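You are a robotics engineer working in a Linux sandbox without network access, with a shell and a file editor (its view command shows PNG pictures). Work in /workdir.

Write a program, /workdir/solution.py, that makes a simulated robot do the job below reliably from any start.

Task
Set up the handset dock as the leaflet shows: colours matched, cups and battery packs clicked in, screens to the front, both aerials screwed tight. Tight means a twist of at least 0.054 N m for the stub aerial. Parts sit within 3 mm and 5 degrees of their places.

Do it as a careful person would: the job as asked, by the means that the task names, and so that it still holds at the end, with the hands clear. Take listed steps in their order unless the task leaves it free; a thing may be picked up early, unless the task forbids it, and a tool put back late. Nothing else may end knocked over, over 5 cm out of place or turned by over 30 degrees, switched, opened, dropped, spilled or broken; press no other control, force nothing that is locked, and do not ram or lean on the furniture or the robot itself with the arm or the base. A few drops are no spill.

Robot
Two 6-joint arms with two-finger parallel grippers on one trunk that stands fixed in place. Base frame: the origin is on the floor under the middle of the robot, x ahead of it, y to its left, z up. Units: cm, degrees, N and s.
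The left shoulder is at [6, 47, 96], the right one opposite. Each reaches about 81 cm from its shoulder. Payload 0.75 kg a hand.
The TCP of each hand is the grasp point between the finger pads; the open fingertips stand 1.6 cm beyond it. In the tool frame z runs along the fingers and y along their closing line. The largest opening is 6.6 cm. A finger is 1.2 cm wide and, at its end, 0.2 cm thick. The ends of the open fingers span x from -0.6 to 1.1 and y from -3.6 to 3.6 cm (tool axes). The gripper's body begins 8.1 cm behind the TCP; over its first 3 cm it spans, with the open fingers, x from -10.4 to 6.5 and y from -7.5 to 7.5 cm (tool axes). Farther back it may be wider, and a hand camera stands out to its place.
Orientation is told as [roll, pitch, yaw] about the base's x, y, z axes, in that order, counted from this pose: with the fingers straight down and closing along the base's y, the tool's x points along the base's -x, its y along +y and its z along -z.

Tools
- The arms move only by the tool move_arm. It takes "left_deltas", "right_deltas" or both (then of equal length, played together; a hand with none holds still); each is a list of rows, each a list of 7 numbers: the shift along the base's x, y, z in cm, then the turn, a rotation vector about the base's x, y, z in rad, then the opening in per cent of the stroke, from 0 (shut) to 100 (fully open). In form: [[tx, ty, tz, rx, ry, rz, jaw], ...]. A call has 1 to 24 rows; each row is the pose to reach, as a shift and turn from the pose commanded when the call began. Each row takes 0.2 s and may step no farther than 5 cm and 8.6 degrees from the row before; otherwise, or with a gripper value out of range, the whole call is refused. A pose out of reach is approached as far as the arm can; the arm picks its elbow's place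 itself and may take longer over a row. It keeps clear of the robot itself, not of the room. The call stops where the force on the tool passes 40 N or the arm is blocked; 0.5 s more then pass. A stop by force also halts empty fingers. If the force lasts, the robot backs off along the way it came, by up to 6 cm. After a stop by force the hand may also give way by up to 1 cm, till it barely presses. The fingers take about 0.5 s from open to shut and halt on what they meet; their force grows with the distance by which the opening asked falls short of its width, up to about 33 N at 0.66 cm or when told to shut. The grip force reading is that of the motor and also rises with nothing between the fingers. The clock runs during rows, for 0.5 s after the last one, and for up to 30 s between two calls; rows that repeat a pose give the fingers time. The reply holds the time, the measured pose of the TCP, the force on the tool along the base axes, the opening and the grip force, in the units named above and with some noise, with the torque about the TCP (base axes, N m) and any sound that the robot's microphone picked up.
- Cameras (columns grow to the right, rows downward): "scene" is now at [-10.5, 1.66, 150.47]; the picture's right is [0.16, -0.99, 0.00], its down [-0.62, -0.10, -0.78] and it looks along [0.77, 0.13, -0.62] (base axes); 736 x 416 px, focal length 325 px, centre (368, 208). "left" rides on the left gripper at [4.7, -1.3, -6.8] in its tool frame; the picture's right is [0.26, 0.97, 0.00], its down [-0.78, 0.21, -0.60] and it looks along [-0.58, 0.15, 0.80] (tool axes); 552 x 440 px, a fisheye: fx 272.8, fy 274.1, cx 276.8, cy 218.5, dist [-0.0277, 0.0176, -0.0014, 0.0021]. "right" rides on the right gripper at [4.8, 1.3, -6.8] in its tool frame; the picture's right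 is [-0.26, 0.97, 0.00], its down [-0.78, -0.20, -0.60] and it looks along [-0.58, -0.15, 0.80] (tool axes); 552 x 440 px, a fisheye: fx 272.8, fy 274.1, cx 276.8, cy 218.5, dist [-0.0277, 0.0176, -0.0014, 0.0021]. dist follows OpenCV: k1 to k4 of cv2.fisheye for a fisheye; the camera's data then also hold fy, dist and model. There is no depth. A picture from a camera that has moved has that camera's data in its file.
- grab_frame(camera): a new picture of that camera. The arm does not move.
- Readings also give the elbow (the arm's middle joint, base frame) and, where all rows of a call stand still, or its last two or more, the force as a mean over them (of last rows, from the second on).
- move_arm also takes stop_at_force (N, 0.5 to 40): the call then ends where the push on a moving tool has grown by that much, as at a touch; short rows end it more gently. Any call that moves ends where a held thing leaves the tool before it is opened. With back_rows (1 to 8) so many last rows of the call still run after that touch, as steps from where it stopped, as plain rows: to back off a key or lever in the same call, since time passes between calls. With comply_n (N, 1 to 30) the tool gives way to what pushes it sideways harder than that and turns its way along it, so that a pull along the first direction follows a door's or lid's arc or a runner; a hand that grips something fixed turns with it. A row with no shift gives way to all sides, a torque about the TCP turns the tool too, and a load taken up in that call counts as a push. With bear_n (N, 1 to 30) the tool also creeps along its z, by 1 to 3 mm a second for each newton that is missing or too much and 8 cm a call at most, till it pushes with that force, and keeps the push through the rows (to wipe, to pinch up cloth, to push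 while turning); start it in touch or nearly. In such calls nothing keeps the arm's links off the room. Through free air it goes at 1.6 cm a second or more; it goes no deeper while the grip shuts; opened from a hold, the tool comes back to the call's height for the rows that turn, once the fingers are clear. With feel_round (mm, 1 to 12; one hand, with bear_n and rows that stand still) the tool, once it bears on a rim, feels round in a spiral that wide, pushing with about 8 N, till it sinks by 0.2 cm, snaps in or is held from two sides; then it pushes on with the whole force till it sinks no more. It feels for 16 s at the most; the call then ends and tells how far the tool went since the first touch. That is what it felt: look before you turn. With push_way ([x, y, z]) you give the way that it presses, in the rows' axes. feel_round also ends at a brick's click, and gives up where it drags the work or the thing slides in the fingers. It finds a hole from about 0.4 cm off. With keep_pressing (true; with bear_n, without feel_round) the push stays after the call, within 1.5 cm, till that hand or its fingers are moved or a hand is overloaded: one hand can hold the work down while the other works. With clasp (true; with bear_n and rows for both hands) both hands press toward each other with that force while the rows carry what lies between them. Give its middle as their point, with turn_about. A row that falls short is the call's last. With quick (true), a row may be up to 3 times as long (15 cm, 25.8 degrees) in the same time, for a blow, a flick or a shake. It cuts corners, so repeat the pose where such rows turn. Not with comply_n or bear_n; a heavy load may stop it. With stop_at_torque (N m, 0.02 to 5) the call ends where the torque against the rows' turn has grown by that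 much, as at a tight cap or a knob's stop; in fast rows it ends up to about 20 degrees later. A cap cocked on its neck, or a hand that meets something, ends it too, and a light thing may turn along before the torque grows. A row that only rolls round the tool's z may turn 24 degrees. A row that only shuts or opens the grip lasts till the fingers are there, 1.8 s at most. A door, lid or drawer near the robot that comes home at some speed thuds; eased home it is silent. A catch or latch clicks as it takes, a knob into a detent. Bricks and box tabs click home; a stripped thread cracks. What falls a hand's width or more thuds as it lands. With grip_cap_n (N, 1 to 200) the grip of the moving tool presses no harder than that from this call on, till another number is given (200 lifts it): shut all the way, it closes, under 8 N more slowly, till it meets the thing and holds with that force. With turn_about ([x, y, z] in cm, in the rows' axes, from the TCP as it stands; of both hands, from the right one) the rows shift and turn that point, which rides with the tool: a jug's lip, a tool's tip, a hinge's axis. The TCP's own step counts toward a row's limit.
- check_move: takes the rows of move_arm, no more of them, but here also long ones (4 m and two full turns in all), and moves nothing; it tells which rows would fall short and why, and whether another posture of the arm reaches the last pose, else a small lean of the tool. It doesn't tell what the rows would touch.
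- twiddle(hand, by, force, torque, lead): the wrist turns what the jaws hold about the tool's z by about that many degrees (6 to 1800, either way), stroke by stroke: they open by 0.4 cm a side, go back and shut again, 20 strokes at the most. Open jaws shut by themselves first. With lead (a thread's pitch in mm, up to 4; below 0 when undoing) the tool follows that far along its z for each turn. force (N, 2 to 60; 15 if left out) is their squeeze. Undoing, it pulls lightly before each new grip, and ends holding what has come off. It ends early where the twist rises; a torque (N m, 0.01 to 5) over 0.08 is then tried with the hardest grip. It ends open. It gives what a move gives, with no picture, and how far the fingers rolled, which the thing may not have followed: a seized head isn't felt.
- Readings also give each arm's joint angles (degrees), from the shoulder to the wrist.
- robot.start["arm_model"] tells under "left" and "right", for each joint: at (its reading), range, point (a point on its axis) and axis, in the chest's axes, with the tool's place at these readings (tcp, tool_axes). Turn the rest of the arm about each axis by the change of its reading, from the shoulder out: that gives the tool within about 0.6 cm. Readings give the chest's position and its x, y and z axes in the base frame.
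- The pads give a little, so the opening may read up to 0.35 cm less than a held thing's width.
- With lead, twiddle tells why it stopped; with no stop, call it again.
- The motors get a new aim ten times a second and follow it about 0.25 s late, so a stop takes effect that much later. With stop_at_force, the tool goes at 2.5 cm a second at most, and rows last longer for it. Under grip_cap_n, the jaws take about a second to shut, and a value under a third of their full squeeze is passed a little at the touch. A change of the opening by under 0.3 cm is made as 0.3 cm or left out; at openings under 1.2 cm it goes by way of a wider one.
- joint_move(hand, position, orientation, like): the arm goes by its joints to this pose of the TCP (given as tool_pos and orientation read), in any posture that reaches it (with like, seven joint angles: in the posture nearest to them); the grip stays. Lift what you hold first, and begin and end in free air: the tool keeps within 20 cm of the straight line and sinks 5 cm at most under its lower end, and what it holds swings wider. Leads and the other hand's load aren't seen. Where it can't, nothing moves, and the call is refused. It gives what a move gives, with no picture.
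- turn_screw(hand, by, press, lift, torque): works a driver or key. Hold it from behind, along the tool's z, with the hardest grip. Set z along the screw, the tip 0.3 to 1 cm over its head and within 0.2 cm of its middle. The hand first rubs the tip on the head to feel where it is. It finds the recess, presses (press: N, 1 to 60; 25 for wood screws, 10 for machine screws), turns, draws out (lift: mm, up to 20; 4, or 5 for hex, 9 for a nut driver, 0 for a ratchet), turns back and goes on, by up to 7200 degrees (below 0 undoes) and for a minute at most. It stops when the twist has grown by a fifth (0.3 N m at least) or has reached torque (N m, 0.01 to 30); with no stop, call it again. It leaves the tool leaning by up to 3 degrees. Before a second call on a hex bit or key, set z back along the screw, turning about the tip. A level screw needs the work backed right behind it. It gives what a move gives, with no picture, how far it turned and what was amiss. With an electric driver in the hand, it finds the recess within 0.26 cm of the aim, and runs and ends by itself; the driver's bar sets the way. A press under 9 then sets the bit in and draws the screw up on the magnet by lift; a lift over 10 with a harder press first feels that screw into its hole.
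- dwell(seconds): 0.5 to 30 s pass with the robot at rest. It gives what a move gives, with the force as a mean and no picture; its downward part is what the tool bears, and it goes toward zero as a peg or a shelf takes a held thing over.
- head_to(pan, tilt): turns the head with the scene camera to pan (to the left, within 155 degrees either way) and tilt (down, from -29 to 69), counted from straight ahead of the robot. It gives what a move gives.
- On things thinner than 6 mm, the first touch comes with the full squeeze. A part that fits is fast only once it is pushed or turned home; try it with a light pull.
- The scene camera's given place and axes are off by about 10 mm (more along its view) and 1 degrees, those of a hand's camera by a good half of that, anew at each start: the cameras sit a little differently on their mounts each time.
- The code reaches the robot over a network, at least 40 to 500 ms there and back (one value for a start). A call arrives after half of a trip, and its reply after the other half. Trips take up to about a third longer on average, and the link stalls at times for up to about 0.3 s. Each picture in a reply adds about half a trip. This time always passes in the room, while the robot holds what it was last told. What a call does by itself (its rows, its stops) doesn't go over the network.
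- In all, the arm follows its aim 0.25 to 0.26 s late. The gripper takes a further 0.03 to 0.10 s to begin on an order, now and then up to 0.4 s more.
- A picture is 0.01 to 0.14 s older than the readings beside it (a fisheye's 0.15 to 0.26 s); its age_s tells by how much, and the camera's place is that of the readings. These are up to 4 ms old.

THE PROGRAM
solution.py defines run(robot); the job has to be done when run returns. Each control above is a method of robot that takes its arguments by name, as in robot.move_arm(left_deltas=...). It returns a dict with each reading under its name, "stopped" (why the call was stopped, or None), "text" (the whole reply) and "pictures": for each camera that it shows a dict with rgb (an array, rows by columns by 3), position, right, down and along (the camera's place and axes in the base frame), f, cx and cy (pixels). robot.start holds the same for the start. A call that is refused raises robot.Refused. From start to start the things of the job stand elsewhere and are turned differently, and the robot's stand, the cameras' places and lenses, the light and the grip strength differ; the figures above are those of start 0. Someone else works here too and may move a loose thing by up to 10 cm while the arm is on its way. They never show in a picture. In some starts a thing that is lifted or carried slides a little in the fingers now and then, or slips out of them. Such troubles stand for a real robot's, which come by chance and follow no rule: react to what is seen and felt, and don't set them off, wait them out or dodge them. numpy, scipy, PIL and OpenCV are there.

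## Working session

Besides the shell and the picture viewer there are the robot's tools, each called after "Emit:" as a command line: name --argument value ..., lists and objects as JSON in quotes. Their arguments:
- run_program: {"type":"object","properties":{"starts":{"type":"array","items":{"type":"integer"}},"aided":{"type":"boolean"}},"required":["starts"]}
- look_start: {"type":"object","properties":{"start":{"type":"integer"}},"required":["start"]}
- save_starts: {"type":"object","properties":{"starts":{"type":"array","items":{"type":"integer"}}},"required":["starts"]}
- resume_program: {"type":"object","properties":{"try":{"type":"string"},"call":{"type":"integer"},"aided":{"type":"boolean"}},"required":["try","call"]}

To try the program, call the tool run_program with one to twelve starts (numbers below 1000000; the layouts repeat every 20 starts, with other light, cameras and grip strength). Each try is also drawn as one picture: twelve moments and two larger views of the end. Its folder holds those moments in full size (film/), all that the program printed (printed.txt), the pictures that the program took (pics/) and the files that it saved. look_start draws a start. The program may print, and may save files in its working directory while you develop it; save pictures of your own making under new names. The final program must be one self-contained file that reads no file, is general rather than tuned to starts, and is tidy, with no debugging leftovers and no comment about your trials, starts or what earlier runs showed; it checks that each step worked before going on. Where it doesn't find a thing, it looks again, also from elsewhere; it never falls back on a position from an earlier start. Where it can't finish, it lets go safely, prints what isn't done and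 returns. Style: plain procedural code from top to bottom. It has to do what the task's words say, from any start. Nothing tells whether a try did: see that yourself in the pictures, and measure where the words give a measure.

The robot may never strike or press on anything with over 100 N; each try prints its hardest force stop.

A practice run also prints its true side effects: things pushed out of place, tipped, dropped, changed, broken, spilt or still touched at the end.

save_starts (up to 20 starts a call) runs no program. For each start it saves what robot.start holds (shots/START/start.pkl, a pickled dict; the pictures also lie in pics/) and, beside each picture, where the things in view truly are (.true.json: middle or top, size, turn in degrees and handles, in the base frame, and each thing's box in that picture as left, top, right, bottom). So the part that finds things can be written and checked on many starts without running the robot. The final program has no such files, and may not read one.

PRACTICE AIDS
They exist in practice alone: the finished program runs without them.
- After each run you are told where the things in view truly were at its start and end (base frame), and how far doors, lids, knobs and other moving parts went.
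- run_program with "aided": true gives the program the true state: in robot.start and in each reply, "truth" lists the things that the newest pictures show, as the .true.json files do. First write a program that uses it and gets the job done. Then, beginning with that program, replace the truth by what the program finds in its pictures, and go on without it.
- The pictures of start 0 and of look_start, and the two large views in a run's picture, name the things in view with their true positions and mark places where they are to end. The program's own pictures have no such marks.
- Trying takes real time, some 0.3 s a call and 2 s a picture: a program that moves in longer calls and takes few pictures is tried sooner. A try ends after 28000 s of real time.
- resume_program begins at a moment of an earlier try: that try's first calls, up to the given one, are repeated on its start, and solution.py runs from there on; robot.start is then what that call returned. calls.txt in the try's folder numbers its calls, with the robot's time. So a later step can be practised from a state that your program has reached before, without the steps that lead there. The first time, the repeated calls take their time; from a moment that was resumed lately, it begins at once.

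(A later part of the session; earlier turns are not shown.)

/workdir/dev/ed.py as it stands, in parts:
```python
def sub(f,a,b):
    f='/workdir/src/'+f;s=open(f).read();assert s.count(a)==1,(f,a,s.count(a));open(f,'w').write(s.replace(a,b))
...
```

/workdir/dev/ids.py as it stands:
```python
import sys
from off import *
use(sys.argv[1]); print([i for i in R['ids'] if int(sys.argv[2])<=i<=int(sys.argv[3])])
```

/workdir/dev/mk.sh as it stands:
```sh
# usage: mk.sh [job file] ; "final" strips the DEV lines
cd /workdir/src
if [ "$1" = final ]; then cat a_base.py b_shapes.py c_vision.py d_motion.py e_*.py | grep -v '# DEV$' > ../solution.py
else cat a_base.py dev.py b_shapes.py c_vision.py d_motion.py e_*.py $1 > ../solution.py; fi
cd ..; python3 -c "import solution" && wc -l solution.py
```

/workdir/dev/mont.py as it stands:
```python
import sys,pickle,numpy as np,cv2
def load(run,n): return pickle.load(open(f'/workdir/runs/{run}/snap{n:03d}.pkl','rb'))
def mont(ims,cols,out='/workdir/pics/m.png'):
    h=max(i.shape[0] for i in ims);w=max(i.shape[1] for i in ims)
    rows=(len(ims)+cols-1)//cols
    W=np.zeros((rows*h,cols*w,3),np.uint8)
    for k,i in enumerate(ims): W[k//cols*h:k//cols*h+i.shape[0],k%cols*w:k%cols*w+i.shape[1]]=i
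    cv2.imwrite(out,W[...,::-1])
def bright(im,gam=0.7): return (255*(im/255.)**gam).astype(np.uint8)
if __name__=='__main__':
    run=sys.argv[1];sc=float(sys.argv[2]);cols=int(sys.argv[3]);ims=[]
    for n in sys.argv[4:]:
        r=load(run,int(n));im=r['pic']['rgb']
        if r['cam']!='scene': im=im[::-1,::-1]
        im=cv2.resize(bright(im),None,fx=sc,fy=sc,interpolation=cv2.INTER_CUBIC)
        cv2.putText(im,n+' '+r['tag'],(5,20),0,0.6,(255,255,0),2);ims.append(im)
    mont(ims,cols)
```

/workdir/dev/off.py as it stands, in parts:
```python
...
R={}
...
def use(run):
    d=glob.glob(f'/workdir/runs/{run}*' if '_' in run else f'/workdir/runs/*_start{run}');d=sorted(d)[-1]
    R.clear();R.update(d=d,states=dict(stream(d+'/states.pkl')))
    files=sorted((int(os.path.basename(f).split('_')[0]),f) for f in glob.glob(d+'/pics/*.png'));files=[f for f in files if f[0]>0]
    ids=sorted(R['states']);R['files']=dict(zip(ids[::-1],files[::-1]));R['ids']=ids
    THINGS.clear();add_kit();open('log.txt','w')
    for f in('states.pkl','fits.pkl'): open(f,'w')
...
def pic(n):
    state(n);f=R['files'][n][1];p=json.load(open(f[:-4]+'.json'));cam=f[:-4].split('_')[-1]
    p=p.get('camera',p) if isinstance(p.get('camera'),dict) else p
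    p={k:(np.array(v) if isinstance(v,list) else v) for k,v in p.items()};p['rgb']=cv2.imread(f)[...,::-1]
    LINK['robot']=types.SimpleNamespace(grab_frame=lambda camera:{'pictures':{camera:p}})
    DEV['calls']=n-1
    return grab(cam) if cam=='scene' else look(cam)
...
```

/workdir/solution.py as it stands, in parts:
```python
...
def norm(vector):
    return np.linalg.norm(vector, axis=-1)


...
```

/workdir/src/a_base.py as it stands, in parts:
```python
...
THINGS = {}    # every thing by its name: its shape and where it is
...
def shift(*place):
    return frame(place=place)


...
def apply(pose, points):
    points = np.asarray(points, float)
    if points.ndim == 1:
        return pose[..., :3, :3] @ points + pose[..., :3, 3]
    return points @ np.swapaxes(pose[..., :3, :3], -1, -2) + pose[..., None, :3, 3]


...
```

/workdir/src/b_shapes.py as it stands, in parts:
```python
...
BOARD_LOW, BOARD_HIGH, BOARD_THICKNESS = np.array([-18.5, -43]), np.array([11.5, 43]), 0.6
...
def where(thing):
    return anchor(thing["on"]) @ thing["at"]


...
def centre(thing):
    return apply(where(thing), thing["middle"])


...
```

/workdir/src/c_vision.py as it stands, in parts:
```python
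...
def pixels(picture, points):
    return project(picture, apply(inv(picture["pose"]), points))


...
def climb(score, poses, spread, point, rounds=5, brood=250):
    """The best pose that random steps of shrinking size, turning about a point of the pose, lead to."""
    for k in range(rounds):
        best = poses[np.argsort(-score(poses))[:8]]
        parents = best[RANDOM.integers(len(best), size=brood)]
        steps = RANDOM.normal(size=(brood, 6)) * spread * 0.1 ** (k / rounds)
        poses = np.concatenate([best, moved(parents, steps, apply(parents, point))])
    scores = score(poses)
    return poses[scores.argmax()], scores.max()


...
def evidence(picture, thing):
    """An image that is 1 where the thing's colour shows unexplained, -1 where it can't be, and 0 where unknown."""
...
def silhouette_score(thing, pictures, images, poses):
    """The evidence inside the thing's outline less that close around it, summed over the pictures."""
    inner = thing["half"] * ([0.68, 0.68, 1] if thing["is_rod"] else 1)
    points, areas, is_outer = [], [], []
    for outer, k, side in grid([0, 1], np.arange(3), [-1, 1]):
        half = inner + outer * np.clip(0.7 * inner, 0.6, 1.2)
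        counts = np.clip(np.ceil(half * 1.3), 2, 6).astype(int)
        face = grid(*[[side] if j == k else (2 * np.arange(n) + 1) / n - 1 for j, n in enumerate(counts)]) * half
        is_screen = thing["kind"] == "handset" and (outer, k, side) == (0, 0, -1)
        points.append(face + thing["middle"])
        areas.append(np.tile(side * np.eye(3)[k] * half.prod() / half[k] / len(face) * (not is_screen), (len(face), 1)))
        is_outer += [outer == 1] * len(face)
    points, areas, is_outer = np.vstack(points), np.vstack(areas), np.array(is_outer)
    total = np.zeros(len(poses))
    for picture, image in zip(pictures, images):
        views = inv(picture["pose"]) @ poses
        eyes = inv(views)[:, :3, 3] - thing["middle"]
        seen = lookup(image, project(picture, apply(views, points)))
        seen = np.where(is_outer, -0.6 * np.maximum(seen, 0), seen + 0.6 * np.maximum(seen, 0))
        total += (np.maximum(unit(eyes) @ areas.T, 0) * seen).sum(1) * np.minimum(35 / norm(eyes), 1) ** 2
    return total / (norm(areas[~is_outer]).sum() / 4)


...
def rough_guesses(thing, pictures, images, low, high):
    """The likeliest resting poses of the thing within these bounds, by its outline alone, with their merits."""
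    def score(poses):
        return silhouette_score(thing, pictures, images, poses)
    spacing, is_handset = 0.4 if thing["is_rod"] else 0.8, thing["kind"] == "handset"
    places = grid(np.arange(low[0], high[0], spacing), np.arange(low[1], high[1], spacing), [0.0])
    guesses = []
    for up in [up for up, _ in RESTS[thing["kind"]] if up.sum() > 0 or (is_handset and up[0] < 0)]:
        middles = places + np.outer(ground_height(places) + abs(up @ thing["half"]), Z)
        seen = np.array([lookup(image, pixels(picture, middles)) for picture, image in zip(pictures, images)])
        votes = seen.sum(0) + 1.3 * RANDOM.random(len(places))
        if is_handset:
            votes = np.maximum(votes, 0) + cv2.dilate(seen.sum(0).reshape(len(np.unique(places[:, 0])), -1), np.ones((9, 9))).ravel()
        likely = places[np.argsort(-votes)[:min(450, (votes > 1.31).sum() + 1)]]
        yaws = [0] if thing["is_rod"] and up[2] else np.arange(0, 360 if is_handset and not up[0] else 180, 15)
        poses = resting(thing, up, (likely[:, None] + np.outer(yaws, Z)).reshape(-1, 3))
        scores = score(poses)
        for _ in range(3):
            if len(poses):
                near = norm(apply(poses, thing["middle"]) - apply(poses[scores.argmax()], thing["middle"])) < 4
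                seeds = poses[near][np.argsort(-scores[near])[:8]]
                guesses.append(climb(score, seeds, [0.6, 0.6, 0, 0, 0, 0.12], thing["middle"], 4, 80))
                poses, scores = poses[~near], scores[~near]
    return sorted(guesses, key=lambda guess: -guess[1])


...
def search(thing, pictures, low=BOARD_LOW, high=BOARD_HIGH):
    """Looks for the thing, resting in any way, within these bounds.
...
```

```bash
cd /workdir/dev && python3 off.py 025_start46 1.5 2 0 f426 f432; grep -v "fit \|view\|arm " ../runs/025_start52/log.txt | awk '/DONE finding/{exit} {print}' | grep -v guess | head -24 | cut -c1-150;  grep "guess" ../runs/025_start52/log.txt | grep -v "^\[342" | grep -v "handset" | cut -c1-150 | head -70
```

```text
[4 5s cpu1] dock 0.79 [51.11 -5.79 71.41] 0.86 [48.63 -5.81 74.75]
[69 146s cpu33] survey 
   blue handset 0.58 [ 2.63 30.44  1.32] 
   green handset 0.54 [ 2.7  38.99  1.32] 
   yellow handset 0.40 [ 2.69 21.98  1.31] 
   blue cup 0.40 [  6.72 -34.99   2.09] 
   green cup 0.44 [  6.68 -24.51   2.09] 
   yellow cup 0.41 [ -2.87 -29.11   2.09] 
   blue stylus 0.00 False 
   green stylus 1.00 [-10.18 -24.88   5.41] 
   yellow stylus 1.00 [-10.15 -30.4    5.42] 
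   pack 1 0.50 [-11.96  24.97   0.9 ] 
   pack 2 0.49 [-12.72  15.53   0.9 ] 
   pack 3 0.38 [-11.99   8.91   0.9 ] 
   aerial 1 1.00 [ -2.87 -38.52   4.6 ] 
   aerial 2 1.00 [ -2.87 -22.37   4.6 ]
[69 146s cpu33] FORGET blue stylus
[138 351s cpu37] FOUND blue stylus 0 0 0
[142 356s cpu37] dock 0.8 [52.3  -5.9  69.96] 0.86 [48.65 -5.81 74.73]
[144 360s cpu38]       TRUTH  dock [0. 0. 2.] mine-true [-0.    0.   -0.01] yaw 0.0 tilt 0
[146 366s cpu38]       TRUTH  dock [0. 0. 2.] mine-true [-0.    0.   -0.01] yaw 0.0 tilt 0
[148 371s cpu38]       TRUTH  dock [0. 0. 2.] mine-true [-0.    0.   -0.01] yaw 0.0 tilt 0
[150 374s cpu39]       TRUTH  dock [0. 0. 2.] mine-true [-0.    0.   -0.01] yaw 0.0 tilt 0
[152 379s cpu39]       TRUTH  dock [0. 0. 2.] mine-true [-0.    0.   -0.01] yaw 0.0 tilt 0
[69 146s cpu23]    guess blue cup [  6.72 -34.99   2.09] [ 0. -0.  1.] 0.99 328.47 0.97 297.18
[69 146s cpu23]    guess blue cup [  6.69 -34.97   2.1 ] [-0.  0. -1.] 0.81 345.39 0.98 143.6
[69 146s cpu23]    guess blue cup [  6.89 -34.98   2.09] [-0. -0. -1.] 0.95 332.79 0.97 179.63
[69 146s cpu23]    guess blue cup [  6.72 -34.98   2.1 ] [0. 0. 1.] 0.79 352.49 0.97 155.73
[69 146s cpu24]    guess blue cup [  6.63 -34.97   1.91] [ 1. -0. -0.] 0.74 301.0 0.98 129.51
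[69 146s cpu24]    guess blue cup [  6.87 -34.95   1.9 ] [1. 0. 0.] 0.96 288.82 0.96 142.7
[69 146s cpu24]    guess blue cup [  6.96 -35.     1.91] [-1. -0. -0.] 0.71 312.64 0.96 82.88
[69 146s cpu24]    guess blue cup [  6.93 -34.96   1.9 ] [-1.  0. -0.] 0.97 291.95 0.96 165.96
[69 146s cpu24]    guess green cup [  6.71 -24.5    1.91] [ 1. -0.  0.] 0.72 429.94 0.95 128.5
[69 146s cpu25]    guess green cup [  6.57 -24.48   1.91] [1. 0. 0.] 0.73 351.77 0.93 114.42
[69 146s cpu25]    guess green cup [  6.9  -24.52   1.91] [-1. -0.  0.] 0.57 372.44 0.95 43.51
[69 146s cpu25]    guess green cup [  6.76 -24.5    1.91] [-1.  0.  0.] 0.83 397.67 0.95 197.4
[69 146s cpu25]    guess green cup [  6.68 -24.51   2.09] [ 0. -0.  1.] 0.93 370.0 0.97 355.56
[69 146s cpu25]    guess green cup [  6.67 -24.51   2.1 ] [-0.  0. -1.] 0.71 392.53 0.97 106.87
[69 146s cpu25]    guess green cup [  6.71 -24.52   2.1 ] [-0. -0. -1.] 0.74 361.32 0.96 110.31
[69 146s cpu25]    guess green cup [  6.67 -24.51   2.09] [0. 0. 1.] 0.77 365.0 0.96 174.46
[69 146s cpu25]    guess green cup [  7.06 -23.91   3.1 ] [-0.  1. -0.] 0.33 322.0 0.92 -32.0
[69 146s cpu26]    guess green cup [  6.98 -24.16   3.1 ] [ 0. -1.  0.] 0.32 339.66 0.92 -31.93
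[69 146s cpu26]    guess green cup [  7.19 -23.63   3.1 ] [0. 1. 0.] 0.28 396.81 0.91 -49.49
[69 146s cpu26]    guess green cup [  7.02 -24.13   3.1 ] [ 0. -1. -0.] 0.33 380.65 0.93 -47.25
[69 146s cpu27]    guess yellow cup [ -2.86 -28.96   1.91] [ 1. -0. -0.] 0.76 470.23 0.88 155.61
[69 146s cpu27]    guess yellow cup [ -2.88 -29.1    1.91] [1. 0. 0.] 0.8 449.42 0.9 151.63
[69 146s cpu27]    guess yellow cup [ -2.87 -29.22   1.9 ] [-1. -0.  0.] 0.95 438.14 0.9 217.08
[69 146s cpu27]    guess yellow cup [ -2.86 -28.98   1.91] [-1.  0.  0.] 0.67 459.22 0.87 104.5
[69 146s cpu27]    guess yellow cup [ -2.87 -29.11   2.09] [-0. -0.  1.] 0.83 437.79 0.9 208.39
[69 146s cpu27]    guess yellow cup [ -2.86 -29.15   2.1 ] [ 0.  0. -1.] 0.83 451.04 0.89 148.06
[69 146s cpu27]    guess yellow cup [ -2.86 -29.12   2.1 ] [-0. -0. -1.] 0.86 429.53 0.9 157.1
[69 146s cpu28]    guess yellow cup [ -2.87 -29.11   2.09] [0. 0. 1.] 0.98 429.83 0.92 370.09
[69 146s cpu28]    guess green stylus [-10.18 -24.88   5.41] [-0.06  0.    1.  ] 0.98 267.78 0.72 75.64
[69 146s cpu28]    guess yellow stylus [-10.15 -30.4    5.42] [-0.06 -0.01  1.  ] 0.99 352.36 0.94 169.96
[69 146s cpu29]    guess pack 1 [-11.93  24.98   0.9 ] [ 1.  0. -0.] 0.68 534.23 0.84 85.57
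[69 146s cpu29]    guess pack 1 [-11.96  24.97   0.9 ] [ 1. -0.  0.] 0.96 532.82 0.94 245.86
[69 146s cpu29]    guess pack 1 [-12.05  24.86   0.91] [-1.  0.  0.] 0.85 434.36 0.88 124.16
[69 146s cpu30]    guess pack 1 [-12.04  24.86   0.91] [-1. -0. -0.] 0.83 415.18 0.89 113.61
[69 146s cpu30]    guess pack 2 [-12.74  15.54   0.9 ] [ 1. -0.  0.] 0.63 542.11 0.85 72.74
[69 146s cpu30]    guess pack 2 [-12.72  15.53   0.9 ] [ 1.  0. -0.] 0.9 549.78 0.95 225.61
[69 146s cpu31]    guess pack 2 [-12.73  15.44   0.92] [-1. -0. -0.] 0.72 426.89 0.91 114.21
[69 146s cpu31]    guess pack 2 [-12.81  15.47   0.92] [-1.  0.  0.] 0.76 435.69 0.9 113.91
[69 146s cpu31]    guess pack 3 [-11.95   8.95   0.9 ] [ 1.  0. -0.] 0.67 534.77 0.83 82.15
[69 146s cpu31]    guess pack 3 [-11.99   8.91   0.9 ] [ 1. -0.  0.] 0.96 527.07 0.93 231.2
[69 146s cpu32]    guess pack 3 [-12.11   8.71   0.91] [-1.  0.  0.] 0.83 425.82 0.88 143.25
[69 146s cpu32]    guess pack 3 [-12.1    8.7    0.91] [-1. -0. -0.] 0.82 408.76 0.88 135.85
[69 146s cpu32]    guess aerial 1 [ -2.87 -38.52   4.6 ] [-0. -0.  1.] 0.98 441.54 0.87 204.52
[69 146s cpu33]    guess aerial 2 [ -2.87 -22.37   4.6 ] [-0. -0.  1.] 0.99 300.03 0.81 125.97
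[204 499s cpu57]    guess blue cup [  6.68 -35.06   2.1 ] [ 0. -0.  1.] 0.98 297.21 0.95 288.52
[204 499s cpu57]    guess blue cup [  6.82 -35.05   2.1 ] [-0.  0. -1.] 0.78 316.12 0.96 116.55
[204 499s cpu57]    guess blue cup [  6.86 -35.05   2.1 ] [-0. -0. -1.] 0.96 303.18 0.93 154.1
[204 499s cpu58]    guess blue cup [  6.85 -35.05   2.1 ] [ 0. -0.  1.] 0.75 321.3 0.95 82.3
[204 499s cpu58]    guess blue cup [  6.96 -35.01   1.9 ] [ 1. -0. -0.] 0.77 323.45 0.93 105.4
[204 499s cpu58]    guess blue cup [  6.97 -35.02   1.9 ] [1. 0. 0.] 0.86 335.64 0.94 117.93
[204 499s cpu58]    guess blue cup [  6.96 -34.98   1.91] [-1. -0.  0.] 0.71 337.58 0.93 73.57
[204 499s cpu58]    guess blue cup [  6.64 -35.05   1.91] [-1.  0.  0.] 0.94 306.51 0.94 166.69
[204 499s cpu58]    guess blue cup [  7.03 -34.14   3.09] [-0.  1.  0.] 0.45 345.73 0.86 5.29
[204 499s cpu58]    guess blue cup [  7.06 -34.28   3.09] [-0. -1. -0.] 0.42 325.34 0.87 -20.28
[204 499s cpu58]    guess blue cup [  6.73 -34.18   3.1 ] [-0.  1. -0.] 0.35 362.56 0.87 -15.8
[204 499s cpu59]    guess blue cup [  6.71 -34.17   3.1 ] [-0. -1.  0.] 0.38 374.9 0.89 -29.23
[204 499s cpu59]    guess green cup [  6.67 -24.5    2.09] [ 0. -0.  1.] 0.93 342.54 0.96 364.92
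[204 499s cpu59]    guess green cup [  6.69 -24.54   2.1 ] [ 0. -0. -1.] 0.66 351.62 0.97 92.7
[204 499s cpu60]    guess green cup [  6.71 -24.54   2.1 ] [-0.  0. -1.] 0.85 339.4 0.95 148.05
[204 499s cpu60]    guess green cup [  6.67 -24.5    2.09] [0. 0. 1.] 0.74 342.34 0.95 183.42
[204 499s cpu60]    guess green cup [  6.79 -24.47   1.9 ] [ 1. -0. -0.] 0.62 335.29 0.94 103.55
[204 499s cpu60]    guess green cup [  6.76 -24.46   1.9 ] [1. 0. 0.] 0.82 338.21 0.94 119.54
[204 499s cpu60]    guess green cup [  6.96 -24.46   1.9 ] [-1. -0. -0.] 0.66 345.67 0.92 76.62
[204 499s cpu60]    guess green cup [  6.81 -24.45   1.9 ] [-1.  0.  0.] 0.9 327.55 0.93 194.95
[204 499s cpu60]    guess green cup [  6.8  -24.81   3.09] [-0.  1.  0.] 0.41 316.54 0.91 -21.74
[204 499s cpu60]    guess green cup [  6.8  -24.85   3.09] [ 0. -1. -0.] 0.36 363.88 0.91 -18.41
[204 499s cpu61]    guess green cup [  6.62 -24.85   3.1 ] [-0.  1. -0.] 0.38 397.8 0.92 -39.52
[204 499s cpu61]    guess green cup [  6.77 -24.81   3.09] [ 0. -1.  0.] 0.34 317.8 0.91 -17.78
[204 499s cpu61]    guess yellow cup [ -2.9  -29.17   2.1 ] [ 0. -0.  1.] 0.78 421.81 0.92 195.74
[204 499s cpu62]    guess yellow cup [ -2.9  -29.19   2.1 ] [ 0.  0. -1.] 0.77 424.7 0.93 128.9
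```

View /workdir/pics/m.png

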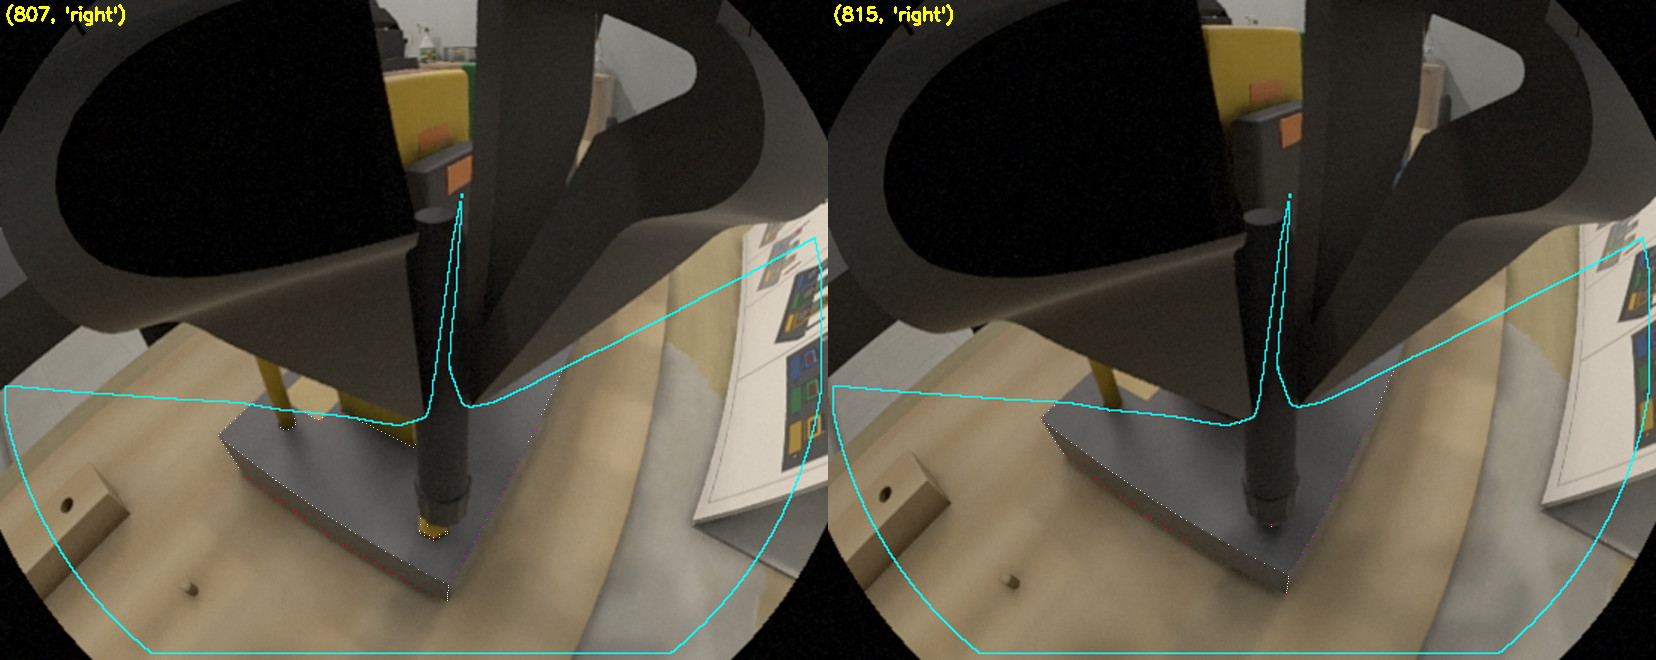

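```bash
cd /workdir/dev && cat surv.py; cat > sty.py <<'E'
import sys
from off import *
use(sys.argv[1]); a,b=int(sys.argv[2]),int(sys.argv[3]); name=sys.argv[4]
ids=[i for i in R['ids'] if a<=i<=b]; print(ids)
ps=[pic(i) for i in ids]
t=THINGS[name]; t.update(on=None,at=None)
ims=[evidence(p,t) for p in ps]
for k in range(3):
    g=rough_guesses(t,ps,ims,BOARD_LOW,BOARD_HIGH)
    print([(apply(p,t['middle']).round(1).tolist(),p[2,:3].round(2).tolist(),round(m,2)) for p,m in g[:3]])
true=shift(*eval(sys.argv[5]))@shift(*-t['middle'])
print([round(float(silhouette_score(t,[p],[i],true[None])[0]),2) for p,i in zip(ps,ims)])
out=[]
for p,i in zip(ps,ims):
    q=pixels(p,apply(true,t['middle'])).astype(int)
    if 50<q[0]<500 and 50<q[1]<390:
        sl=slice(q[1]-50,q[1]+50),slice(q[0]-50,q[0]+50)
        out.append(cv2.resize(np.vstack([(255*(p['rgb'][sl]/255.)**0.7).astype(np.uint8),np.repeat((127+127*i[sl])[...,None],3,2).astype(np.uint8)]),None,fx=2.5,fy=2.5,interpolation=0))
cv2.imwrite('/workdir/pics/m.png',np.hstack(out[:7])[...,::-1])
E
python3 ids.py 025_start52 0 140; python3 sty.py 025_start52 58 82 "blue stylus" "(-10.22,-35.95,5.44)"
```

```text
"""replay the survey's search of runs"""
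import re
from off import *
for run in sys.argv[1:]:
    use(run);L=open(R['d']+'/log.txt').read()
    views=[int(x) for x in re.findall(r'^\[(\d+) \S+ \S+\] view',L,re.M)];end=int(re.search(r'^\[(\d+) \S+ \S+\] survey',L,re.M)[1])
    ids=[i for i in R['ids'] if views[0]<i<=end and i not in views]
    old={m[0]:(float(m[1]),np.array(m[2].split(),float)) for m in re.findall(r'^   (\w+ \w+) (\d\.\d\d) \[(.*?)\]',L,re.M)}
    ps=[pic(i) for i in ids];state(ids[-1])
    out=[]
    for kind in ("handset", "cup", "stylus", "pack", "aerial"):
        for t in of_kind(kind):
            m=search(t,ps);o=[v for k,v in old.items() if (k==t['name'] or kind in('pack','aerial') and kind in k)]
            d=min([norm(centre(t)-v[1]) for v in o],default=-1) if m else -1
            out.append(f"{t['name'][0]}{kind[0]} {m:.2f}/{old.get(t['name'],[0])[0]:.2f} d{d:.1f}"+(f" t{np.degrees(np.arccos(where(t)[2,2])):.0f}" if kind=='stylus' and m else ''))
    print(run,len(ids),' | '.join(out))
[4, 6, 8, 10, 13, 15, 19, 21, 23, 25, 27, 29, 31, 33, 35, 38, 41, 43, 45, 47, 49, 52, 54, 56, 58, 60, 62, 65, 68, 71, 74, 77, 80, 83, 85, 88, 92, 95, 98, 101, 104, 107, 109, 112, 114, 117, 120, 124, 127, 130, 134, 136, 138]
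[58, 60, 62, 65, 68, 71, 74, 77, 80]
[([-10.1, -35.7, 5.4], [0.0, 0.0, 1.0], np.float64(1.37)), ([-0.1, 42.2, 5.4], [0.0, 0.0, 1.0], np.float64(0.0)), ([4.0, 30.4, 0.5], [1.0, 0.0, 0.0], np.float64(-0.01))]
[([-10.1, -35.8, 5.4], [0.0, 0.0, 1.0], np.float64(1.75)), ([-1.5, 35.6, 0.5], [1.0, 0.0, 0.0], np.float64(0.0)), ([-0.1, 28.9, 5.4], [0.0, 0.0, 1.0], np.float64(-0.17))]
[([-10.1, -35.7, 5.4], [0.0, 0.0, 1.0], np.float64(1.47)), ([-1.5, 36.5, 5.4], [0.0, 0.0, 1.0], np.float64(0.0)), ([2.7, 41.8, 0.5], [1.0, 0.0, 0.0], np.float64(0.0))]
[0.0, 0.23, 0.01, 0.38, -0.05, 0.0, 0.06, 0.0, 0.0]
```

View /workdir/pics/m.png

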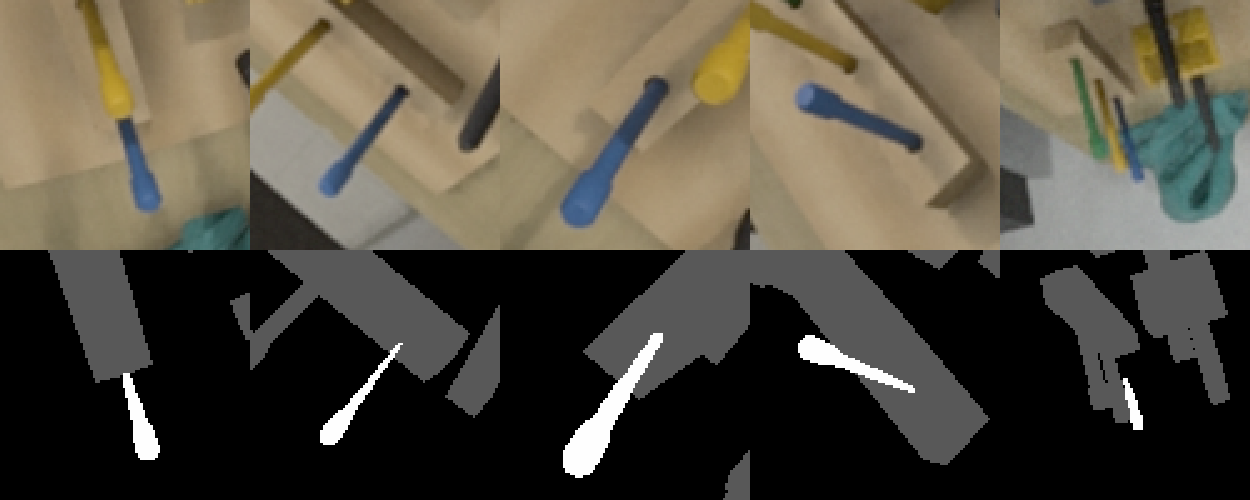

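```bash
cd /workdir && cp -r src keep/src_ctx9 && cat dev/ed.py && cd dev && python3 - <<'E'
from ed import *
sub('c_vision.py','''        scores = score(poses)
        for _ in range(3):
            if len(poses):''','''        scores, lean = score(poses), 0.15 * (thing["kind"] == "stylus" and up[2])
        for _ in range(3):
            if len(poses):''')
sub('c_vision.py','''guesses.append(climb(score, seeds, [0.6, 0.6, 0, 0, 0, 0.12], thing["middle"], 4, 80))''','''guesses.append(climb(score, seeds, [0.6, 0.6, 0, lean, lean, 0.12], thing["middle"], 5, 300 if lean else 80))''')
E
sh mk.sh; cat > sty2.py <<'E'
import sys,time
from off import *
use(sys.argv[1]); name=sys.argv[2]
for ids in eval(sys.argv[3]):
  ps=[pic(i) for i in ids]
  t=THINGS[name]
  for k in range(3):
    t0=time.time();m=search(t,ps); print(ids,m,m and centre(t),m and where(t)[2,:3],round(time.time()-t0,1))
E
python3 sty2.py 025_start48 "blue stylus" "[(564,566),(564,566,568,570),(627,629),(689,691)]"; python3 sty2.py 025_start52 "blue stylus" "[(60,62,65,68),(71,74,77,80)]"
```

```text
def sub(f,a,b):
    f='/workdir/src/'+f;s=open(f).read();assert s.count(a)==1,(f,a,s.count(a));open(f,'w').write(s.replace(a,b))
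def redef(f,name,text):
    "replace a whole top-level function"
    import re
    f='/workdir/src/'+f;s=open(f).read();m=re.search(r'^def '+name+r'\(.*?(?=\n\n\n|\n\Z)',s,re.S|re.M);assert m,name
    open(f,'w').write(s[:m.start()]+text.strip('\n')+s[m.end():])
2169 solution.py
(564, 566) 0 0 0 0.1
(564, 566) 0 0 0 0.1
(564, 566) 1.0 [ -9.97 -35.28   5.44] [-0.12 -0.17  0.98] 0.2
(564, 566, 568, 570) 1.0 [-10.   -35.32   5.44] [-0.18 -0.11  0.98] 0.3
(564, 566, 568, 570) 1.0 [-10.   -35.33   5.44] [-0.14 -0.15  0.98] 0.3
(564, 566, 568, 570) 1.0 [-10.   -35.28   5.43] [-0.1  -0.18  0.98] 0.2
(627, 629) 1.0 [-10.01 -35.35   5.42] [-0.14 -0.15  0.98] 0.3
(627, 629) 0 0 0 0.1
(627, 629) 1.0 [-10.01 -35.35   5.42] [-0.13 -0.16  0.98] 0.2
(689, 691) 0 0 0 0.3
(689, 691) 0 0 0 0.1
(689, 691) 0 0 0 0.1
(60, 62, 65, 68) 1.0 [-10.15 -35.9    5.44] [-0.05 -0.01  1.  ] 0.5
(60, 62, 65, 68) 1.0 [-10.15 -35.9    5.44] [-0.06 -0.    1.  ] 0.5
(60, 62, 65, 68) 1.0 [-10.15 -35.9    5.44] [-0.05 -0.01  1.  ] 0.5
(71, 74, 77, 80) 0 0 0 0.2
(71, 74, 77, 80) 0 0 0 0.1
(71, 74, 77, 80) 0 0 0 0.1
```

```bash
cd /workdir/dev && cat > sty3.py <<'E'
import sys,time
from off import *
import solution as S
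cases=[('025_start48',"blue stylus",[(564,566),(564,566,568,570),(627,629),(689,691),(754,757),(693,696)],(-10,-35.3)),('025_start52',"blue stylus",[(60,62,65,68),(71,74,77,80),(71,74),(77,80)],(-10.2,-35.9)),
 ('025_start52',"green stylus",[(60,62,65,68),(71,74,77,80),(71,74),(77,80)],(-10.2,-24.9)),('025_start52',"aerial 2",[(60,62,65,68),(71,74,77,80),(71,74),(77,80)],(-2.9,-22.4))]
for run,name,sets,xy in cases:
  use(run);row=[]
  for ids in sets:
    ps=[pic(i) for i in ids];t=THINGS[name];ok=0;ms=[]
    for k in range(5):
        m=search(t,ps); ok+=bool(m) and norm(centre(t)[:2]-xy)<0.4
    t.update(on=None,at=None);ims=[evidence(p,t) for p in ps];g=rough_guesses(t,ps,ims,BOARD_LOW,BOARD_HIGH)[0]
    row.append(f"{ok}/5 {[round(float(silhouette_score(t,[p],[i],g[0][None])[0]),1) for p,i in zip(ps,ims)]}")
  print(run,name,' | '.join(row))
E
python3 sty3.py; python3 - <<'E'
from ed import *
sub('c_vision.py','[0.68, 0.68, 1] if thing["is_rod"]','[0.45, 0.45, 1] if thing["is_rod"]')
E
sh mk.sh; python3 sty3.py
```

```text
025_start48 blue stylus 3/5 [-0.2, 1.3] | 5/5 [0.2, 0.8, 0.2, 0.3] | 2/5 [0.0, 1.0] | 1/5 [0.0, 1.0] | 5/5 [-0.1, 0.8] | 5/5 [0.5, 0.5]
025_start52 blue stylus 5/5 [0.3, 0.4, 0.5, 0.4] | 0/5 [0.0, 0.2, 0.0, 0.0] | 0/5 [0.0, 0.2] | 0/5 [0.0, 0.0]
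025_start52 green stylus 5/5 [0.3, 0.5, 0.0, 0.7] | 4/5 [0.9, 0.5, 0.0, 0.1] | 2/5 [1.0, 0.4] | 0/5 [-0.0, 0.1]
025_start52 aerial 2 0/5 [0.8, 0.9, 0.8, 0.4] | 5/5 [0.0, 0.3, 0.4, 0.0] | 0/5 [0.0, 0.6] | 0/5 [0.6, -0.0]
2169 solution.py
025_start48 blue stylus 1/5 [-0.1, 1.2] | 5/5 [0.1, 1.0, 0.5, 0.4] | 4/5 [0.2, 0.9] | 0/5 [0.0, 1.1] | 5/5 [0.4, 0.5] | 4/5 [0.6, 0.7]
025_start52 blue stylus 5/5 [0.3, 0.7, 0.7, 0.3] | 0/5 [0.0, 0.2, 0.0, 0.0] | 0/5 [0.0, 0.2] | 0/5 [0.0, 0.0]
025_start52 green stylus 5/5 [0.4, 0.4, 0.0, 1.0] | 4/5 [1.0, 0.5, 0.0, -0.1] | 4/5 [1.0, 0.5] | 0/5 [0.0, 0.1]
025_start52 aerial 2 0/5 [1.0, 0.9, 0.8, 0.5] | 5/5 [0.0, 0.3, 0.6, 0.0] | 0/5 [0.7, -0.0] | 0/5 [1.0, -0.1]
```

```bash
cd /workdir/dev && python3 - <<'E'
import re
s=open('sty3.py').read()
s=re.sub(r"cases=\[.*?\nfor run",'''cases=[('025_start48',"blue stylus",[(564,566,568),(627,629,631),(627,629,631,634),(689,691,693),(689,691,693,696),(564,566,568,570,572,574,578,580,582,585,587,590,592,595),(572,574,578,580,582,585,587,590,592,595),(599,602,604,607,610,613,615,618,620,623)],(-10,-35.3)),('025_start52',"blue stylus",[(60,62,65,68),(83,85,88,92,95,98,101,104,107,109),(112,114,117,120,124,127,130,134,136,138)],(-10.2,-35.9))]
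for run''',s,flags=re.S)
open('sty3.py','w').write(s)
E
python3 sty3.py;  python3 surv.py 025_start52 025_start48 025_start58 2>&1 | cut -c1-400
```

```text
025_start48 blue stylus 5/5 [0.2, 1.0, 0.8] | 5/5 [0.2, 0.9, 0.3] | 5/5 [0.1, 1.0, 0.3, 0.6] | 5/5 [0.1, 0.6, 0.7] | 5/5 [0.1, 0.7, 0.2, 0.8] | 5/5 [0.1, 0.8, 0.7, 0.4, 0.6, 0.7, -0.1, -0.2, 0.0, -0.0, 0.0, -0.0, 0.0, 0.0] | 4/5 [0.9, 0.7, 0.1, -0.2, 0.0, -0.0, 0.0, -0.0, 0.0, 0.0] | 5/5 [0.3, 0.6, 0.2, 0.0, 0.0, 0.2, 0.5, 0.0, -0.0, 0.0]
025_start52 blue stylus 5/5 [0.3, 0.6, 0.6, 0.6] | 0/5 [0.0, 0.0, -0.1, -0.1, 0.0, 0.0, -0.0, -0.0, -0.1, 0.0] | 3/5 [0.1, 0.0, -0.1, 0.0, 0.0, 0.3, 0.0, 0.1, 0.0, 0.0]
025_start52 8 bh 0.55/0.61 d0.1 | gh 0.55/0.57 d0.0 | yh 0.41/0.47 d0.0 | bc 0.40/0.43 d0.1 | gc 0.44/0.45 d0.0 | yc 0.42/0.41 d0.1 | bs 1.00/1.00 d0.1 t3 | gs 1.00/1.00 d0.0 t3 | ys 1.00/1.00 d0.1 t3 | pp 0.51/0.59 d0.0 | pp 0.47/0.55 d0.0 | pp 0.39/0.44 d0.0 | aa 1.00/1.00 d0.1 | aa 1.00/1.00 d0.1
025_start48 8 bh 0.55/0.58 d0.0 | gh 0.56/0.54 d0.0 | yh 0.41/0.42 d0.0 | bc 0.34/0.35 d0.0 | gc 0.44/0.43 d0.0 | yc 0.33/0.36 d0.0 | bs 1.00/1.00 d0.0 t3 | gs 1.00/1.00 d0.0 t3 | ys 1.00/1.00 d0.0 t3 | pp 0.38/0.41 d0.0 | pp 0.61/0.63 d0.0 | pp 0.26/0.22 d0.0 | aa 1.00/1.00 d0.0 | aa 1.00/1.00 d0.0
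025_start58 8 bh 0.56/0.58 d0.0 | gh 0.54/0.53 d0.0 | yh 0.44/0.41 d0.0 | bc 0.42/0.41 d0.0 | gc 0.46/0.46 d0.0 | yc 0.38/0.39 d0.0 | bs 1.00/1.00 d0.0 t3 | gs 1.00/1.00 d0.0 t4 | ys 1.00/1.00 d0.0 t3 | pp 0.48/0.47 d0.0 | pp 0.33/0.36 d0.0 | pp 0.37/0.31 d0.0 | aa 1.00/1.00 d0.0 | aa 1.00/1.00 d0.0
```

```bash
cd /workdir/dev && python3 off.py 025_start52 1 3 0 83 85 98 112 114 127
```

```text
(no output)
```

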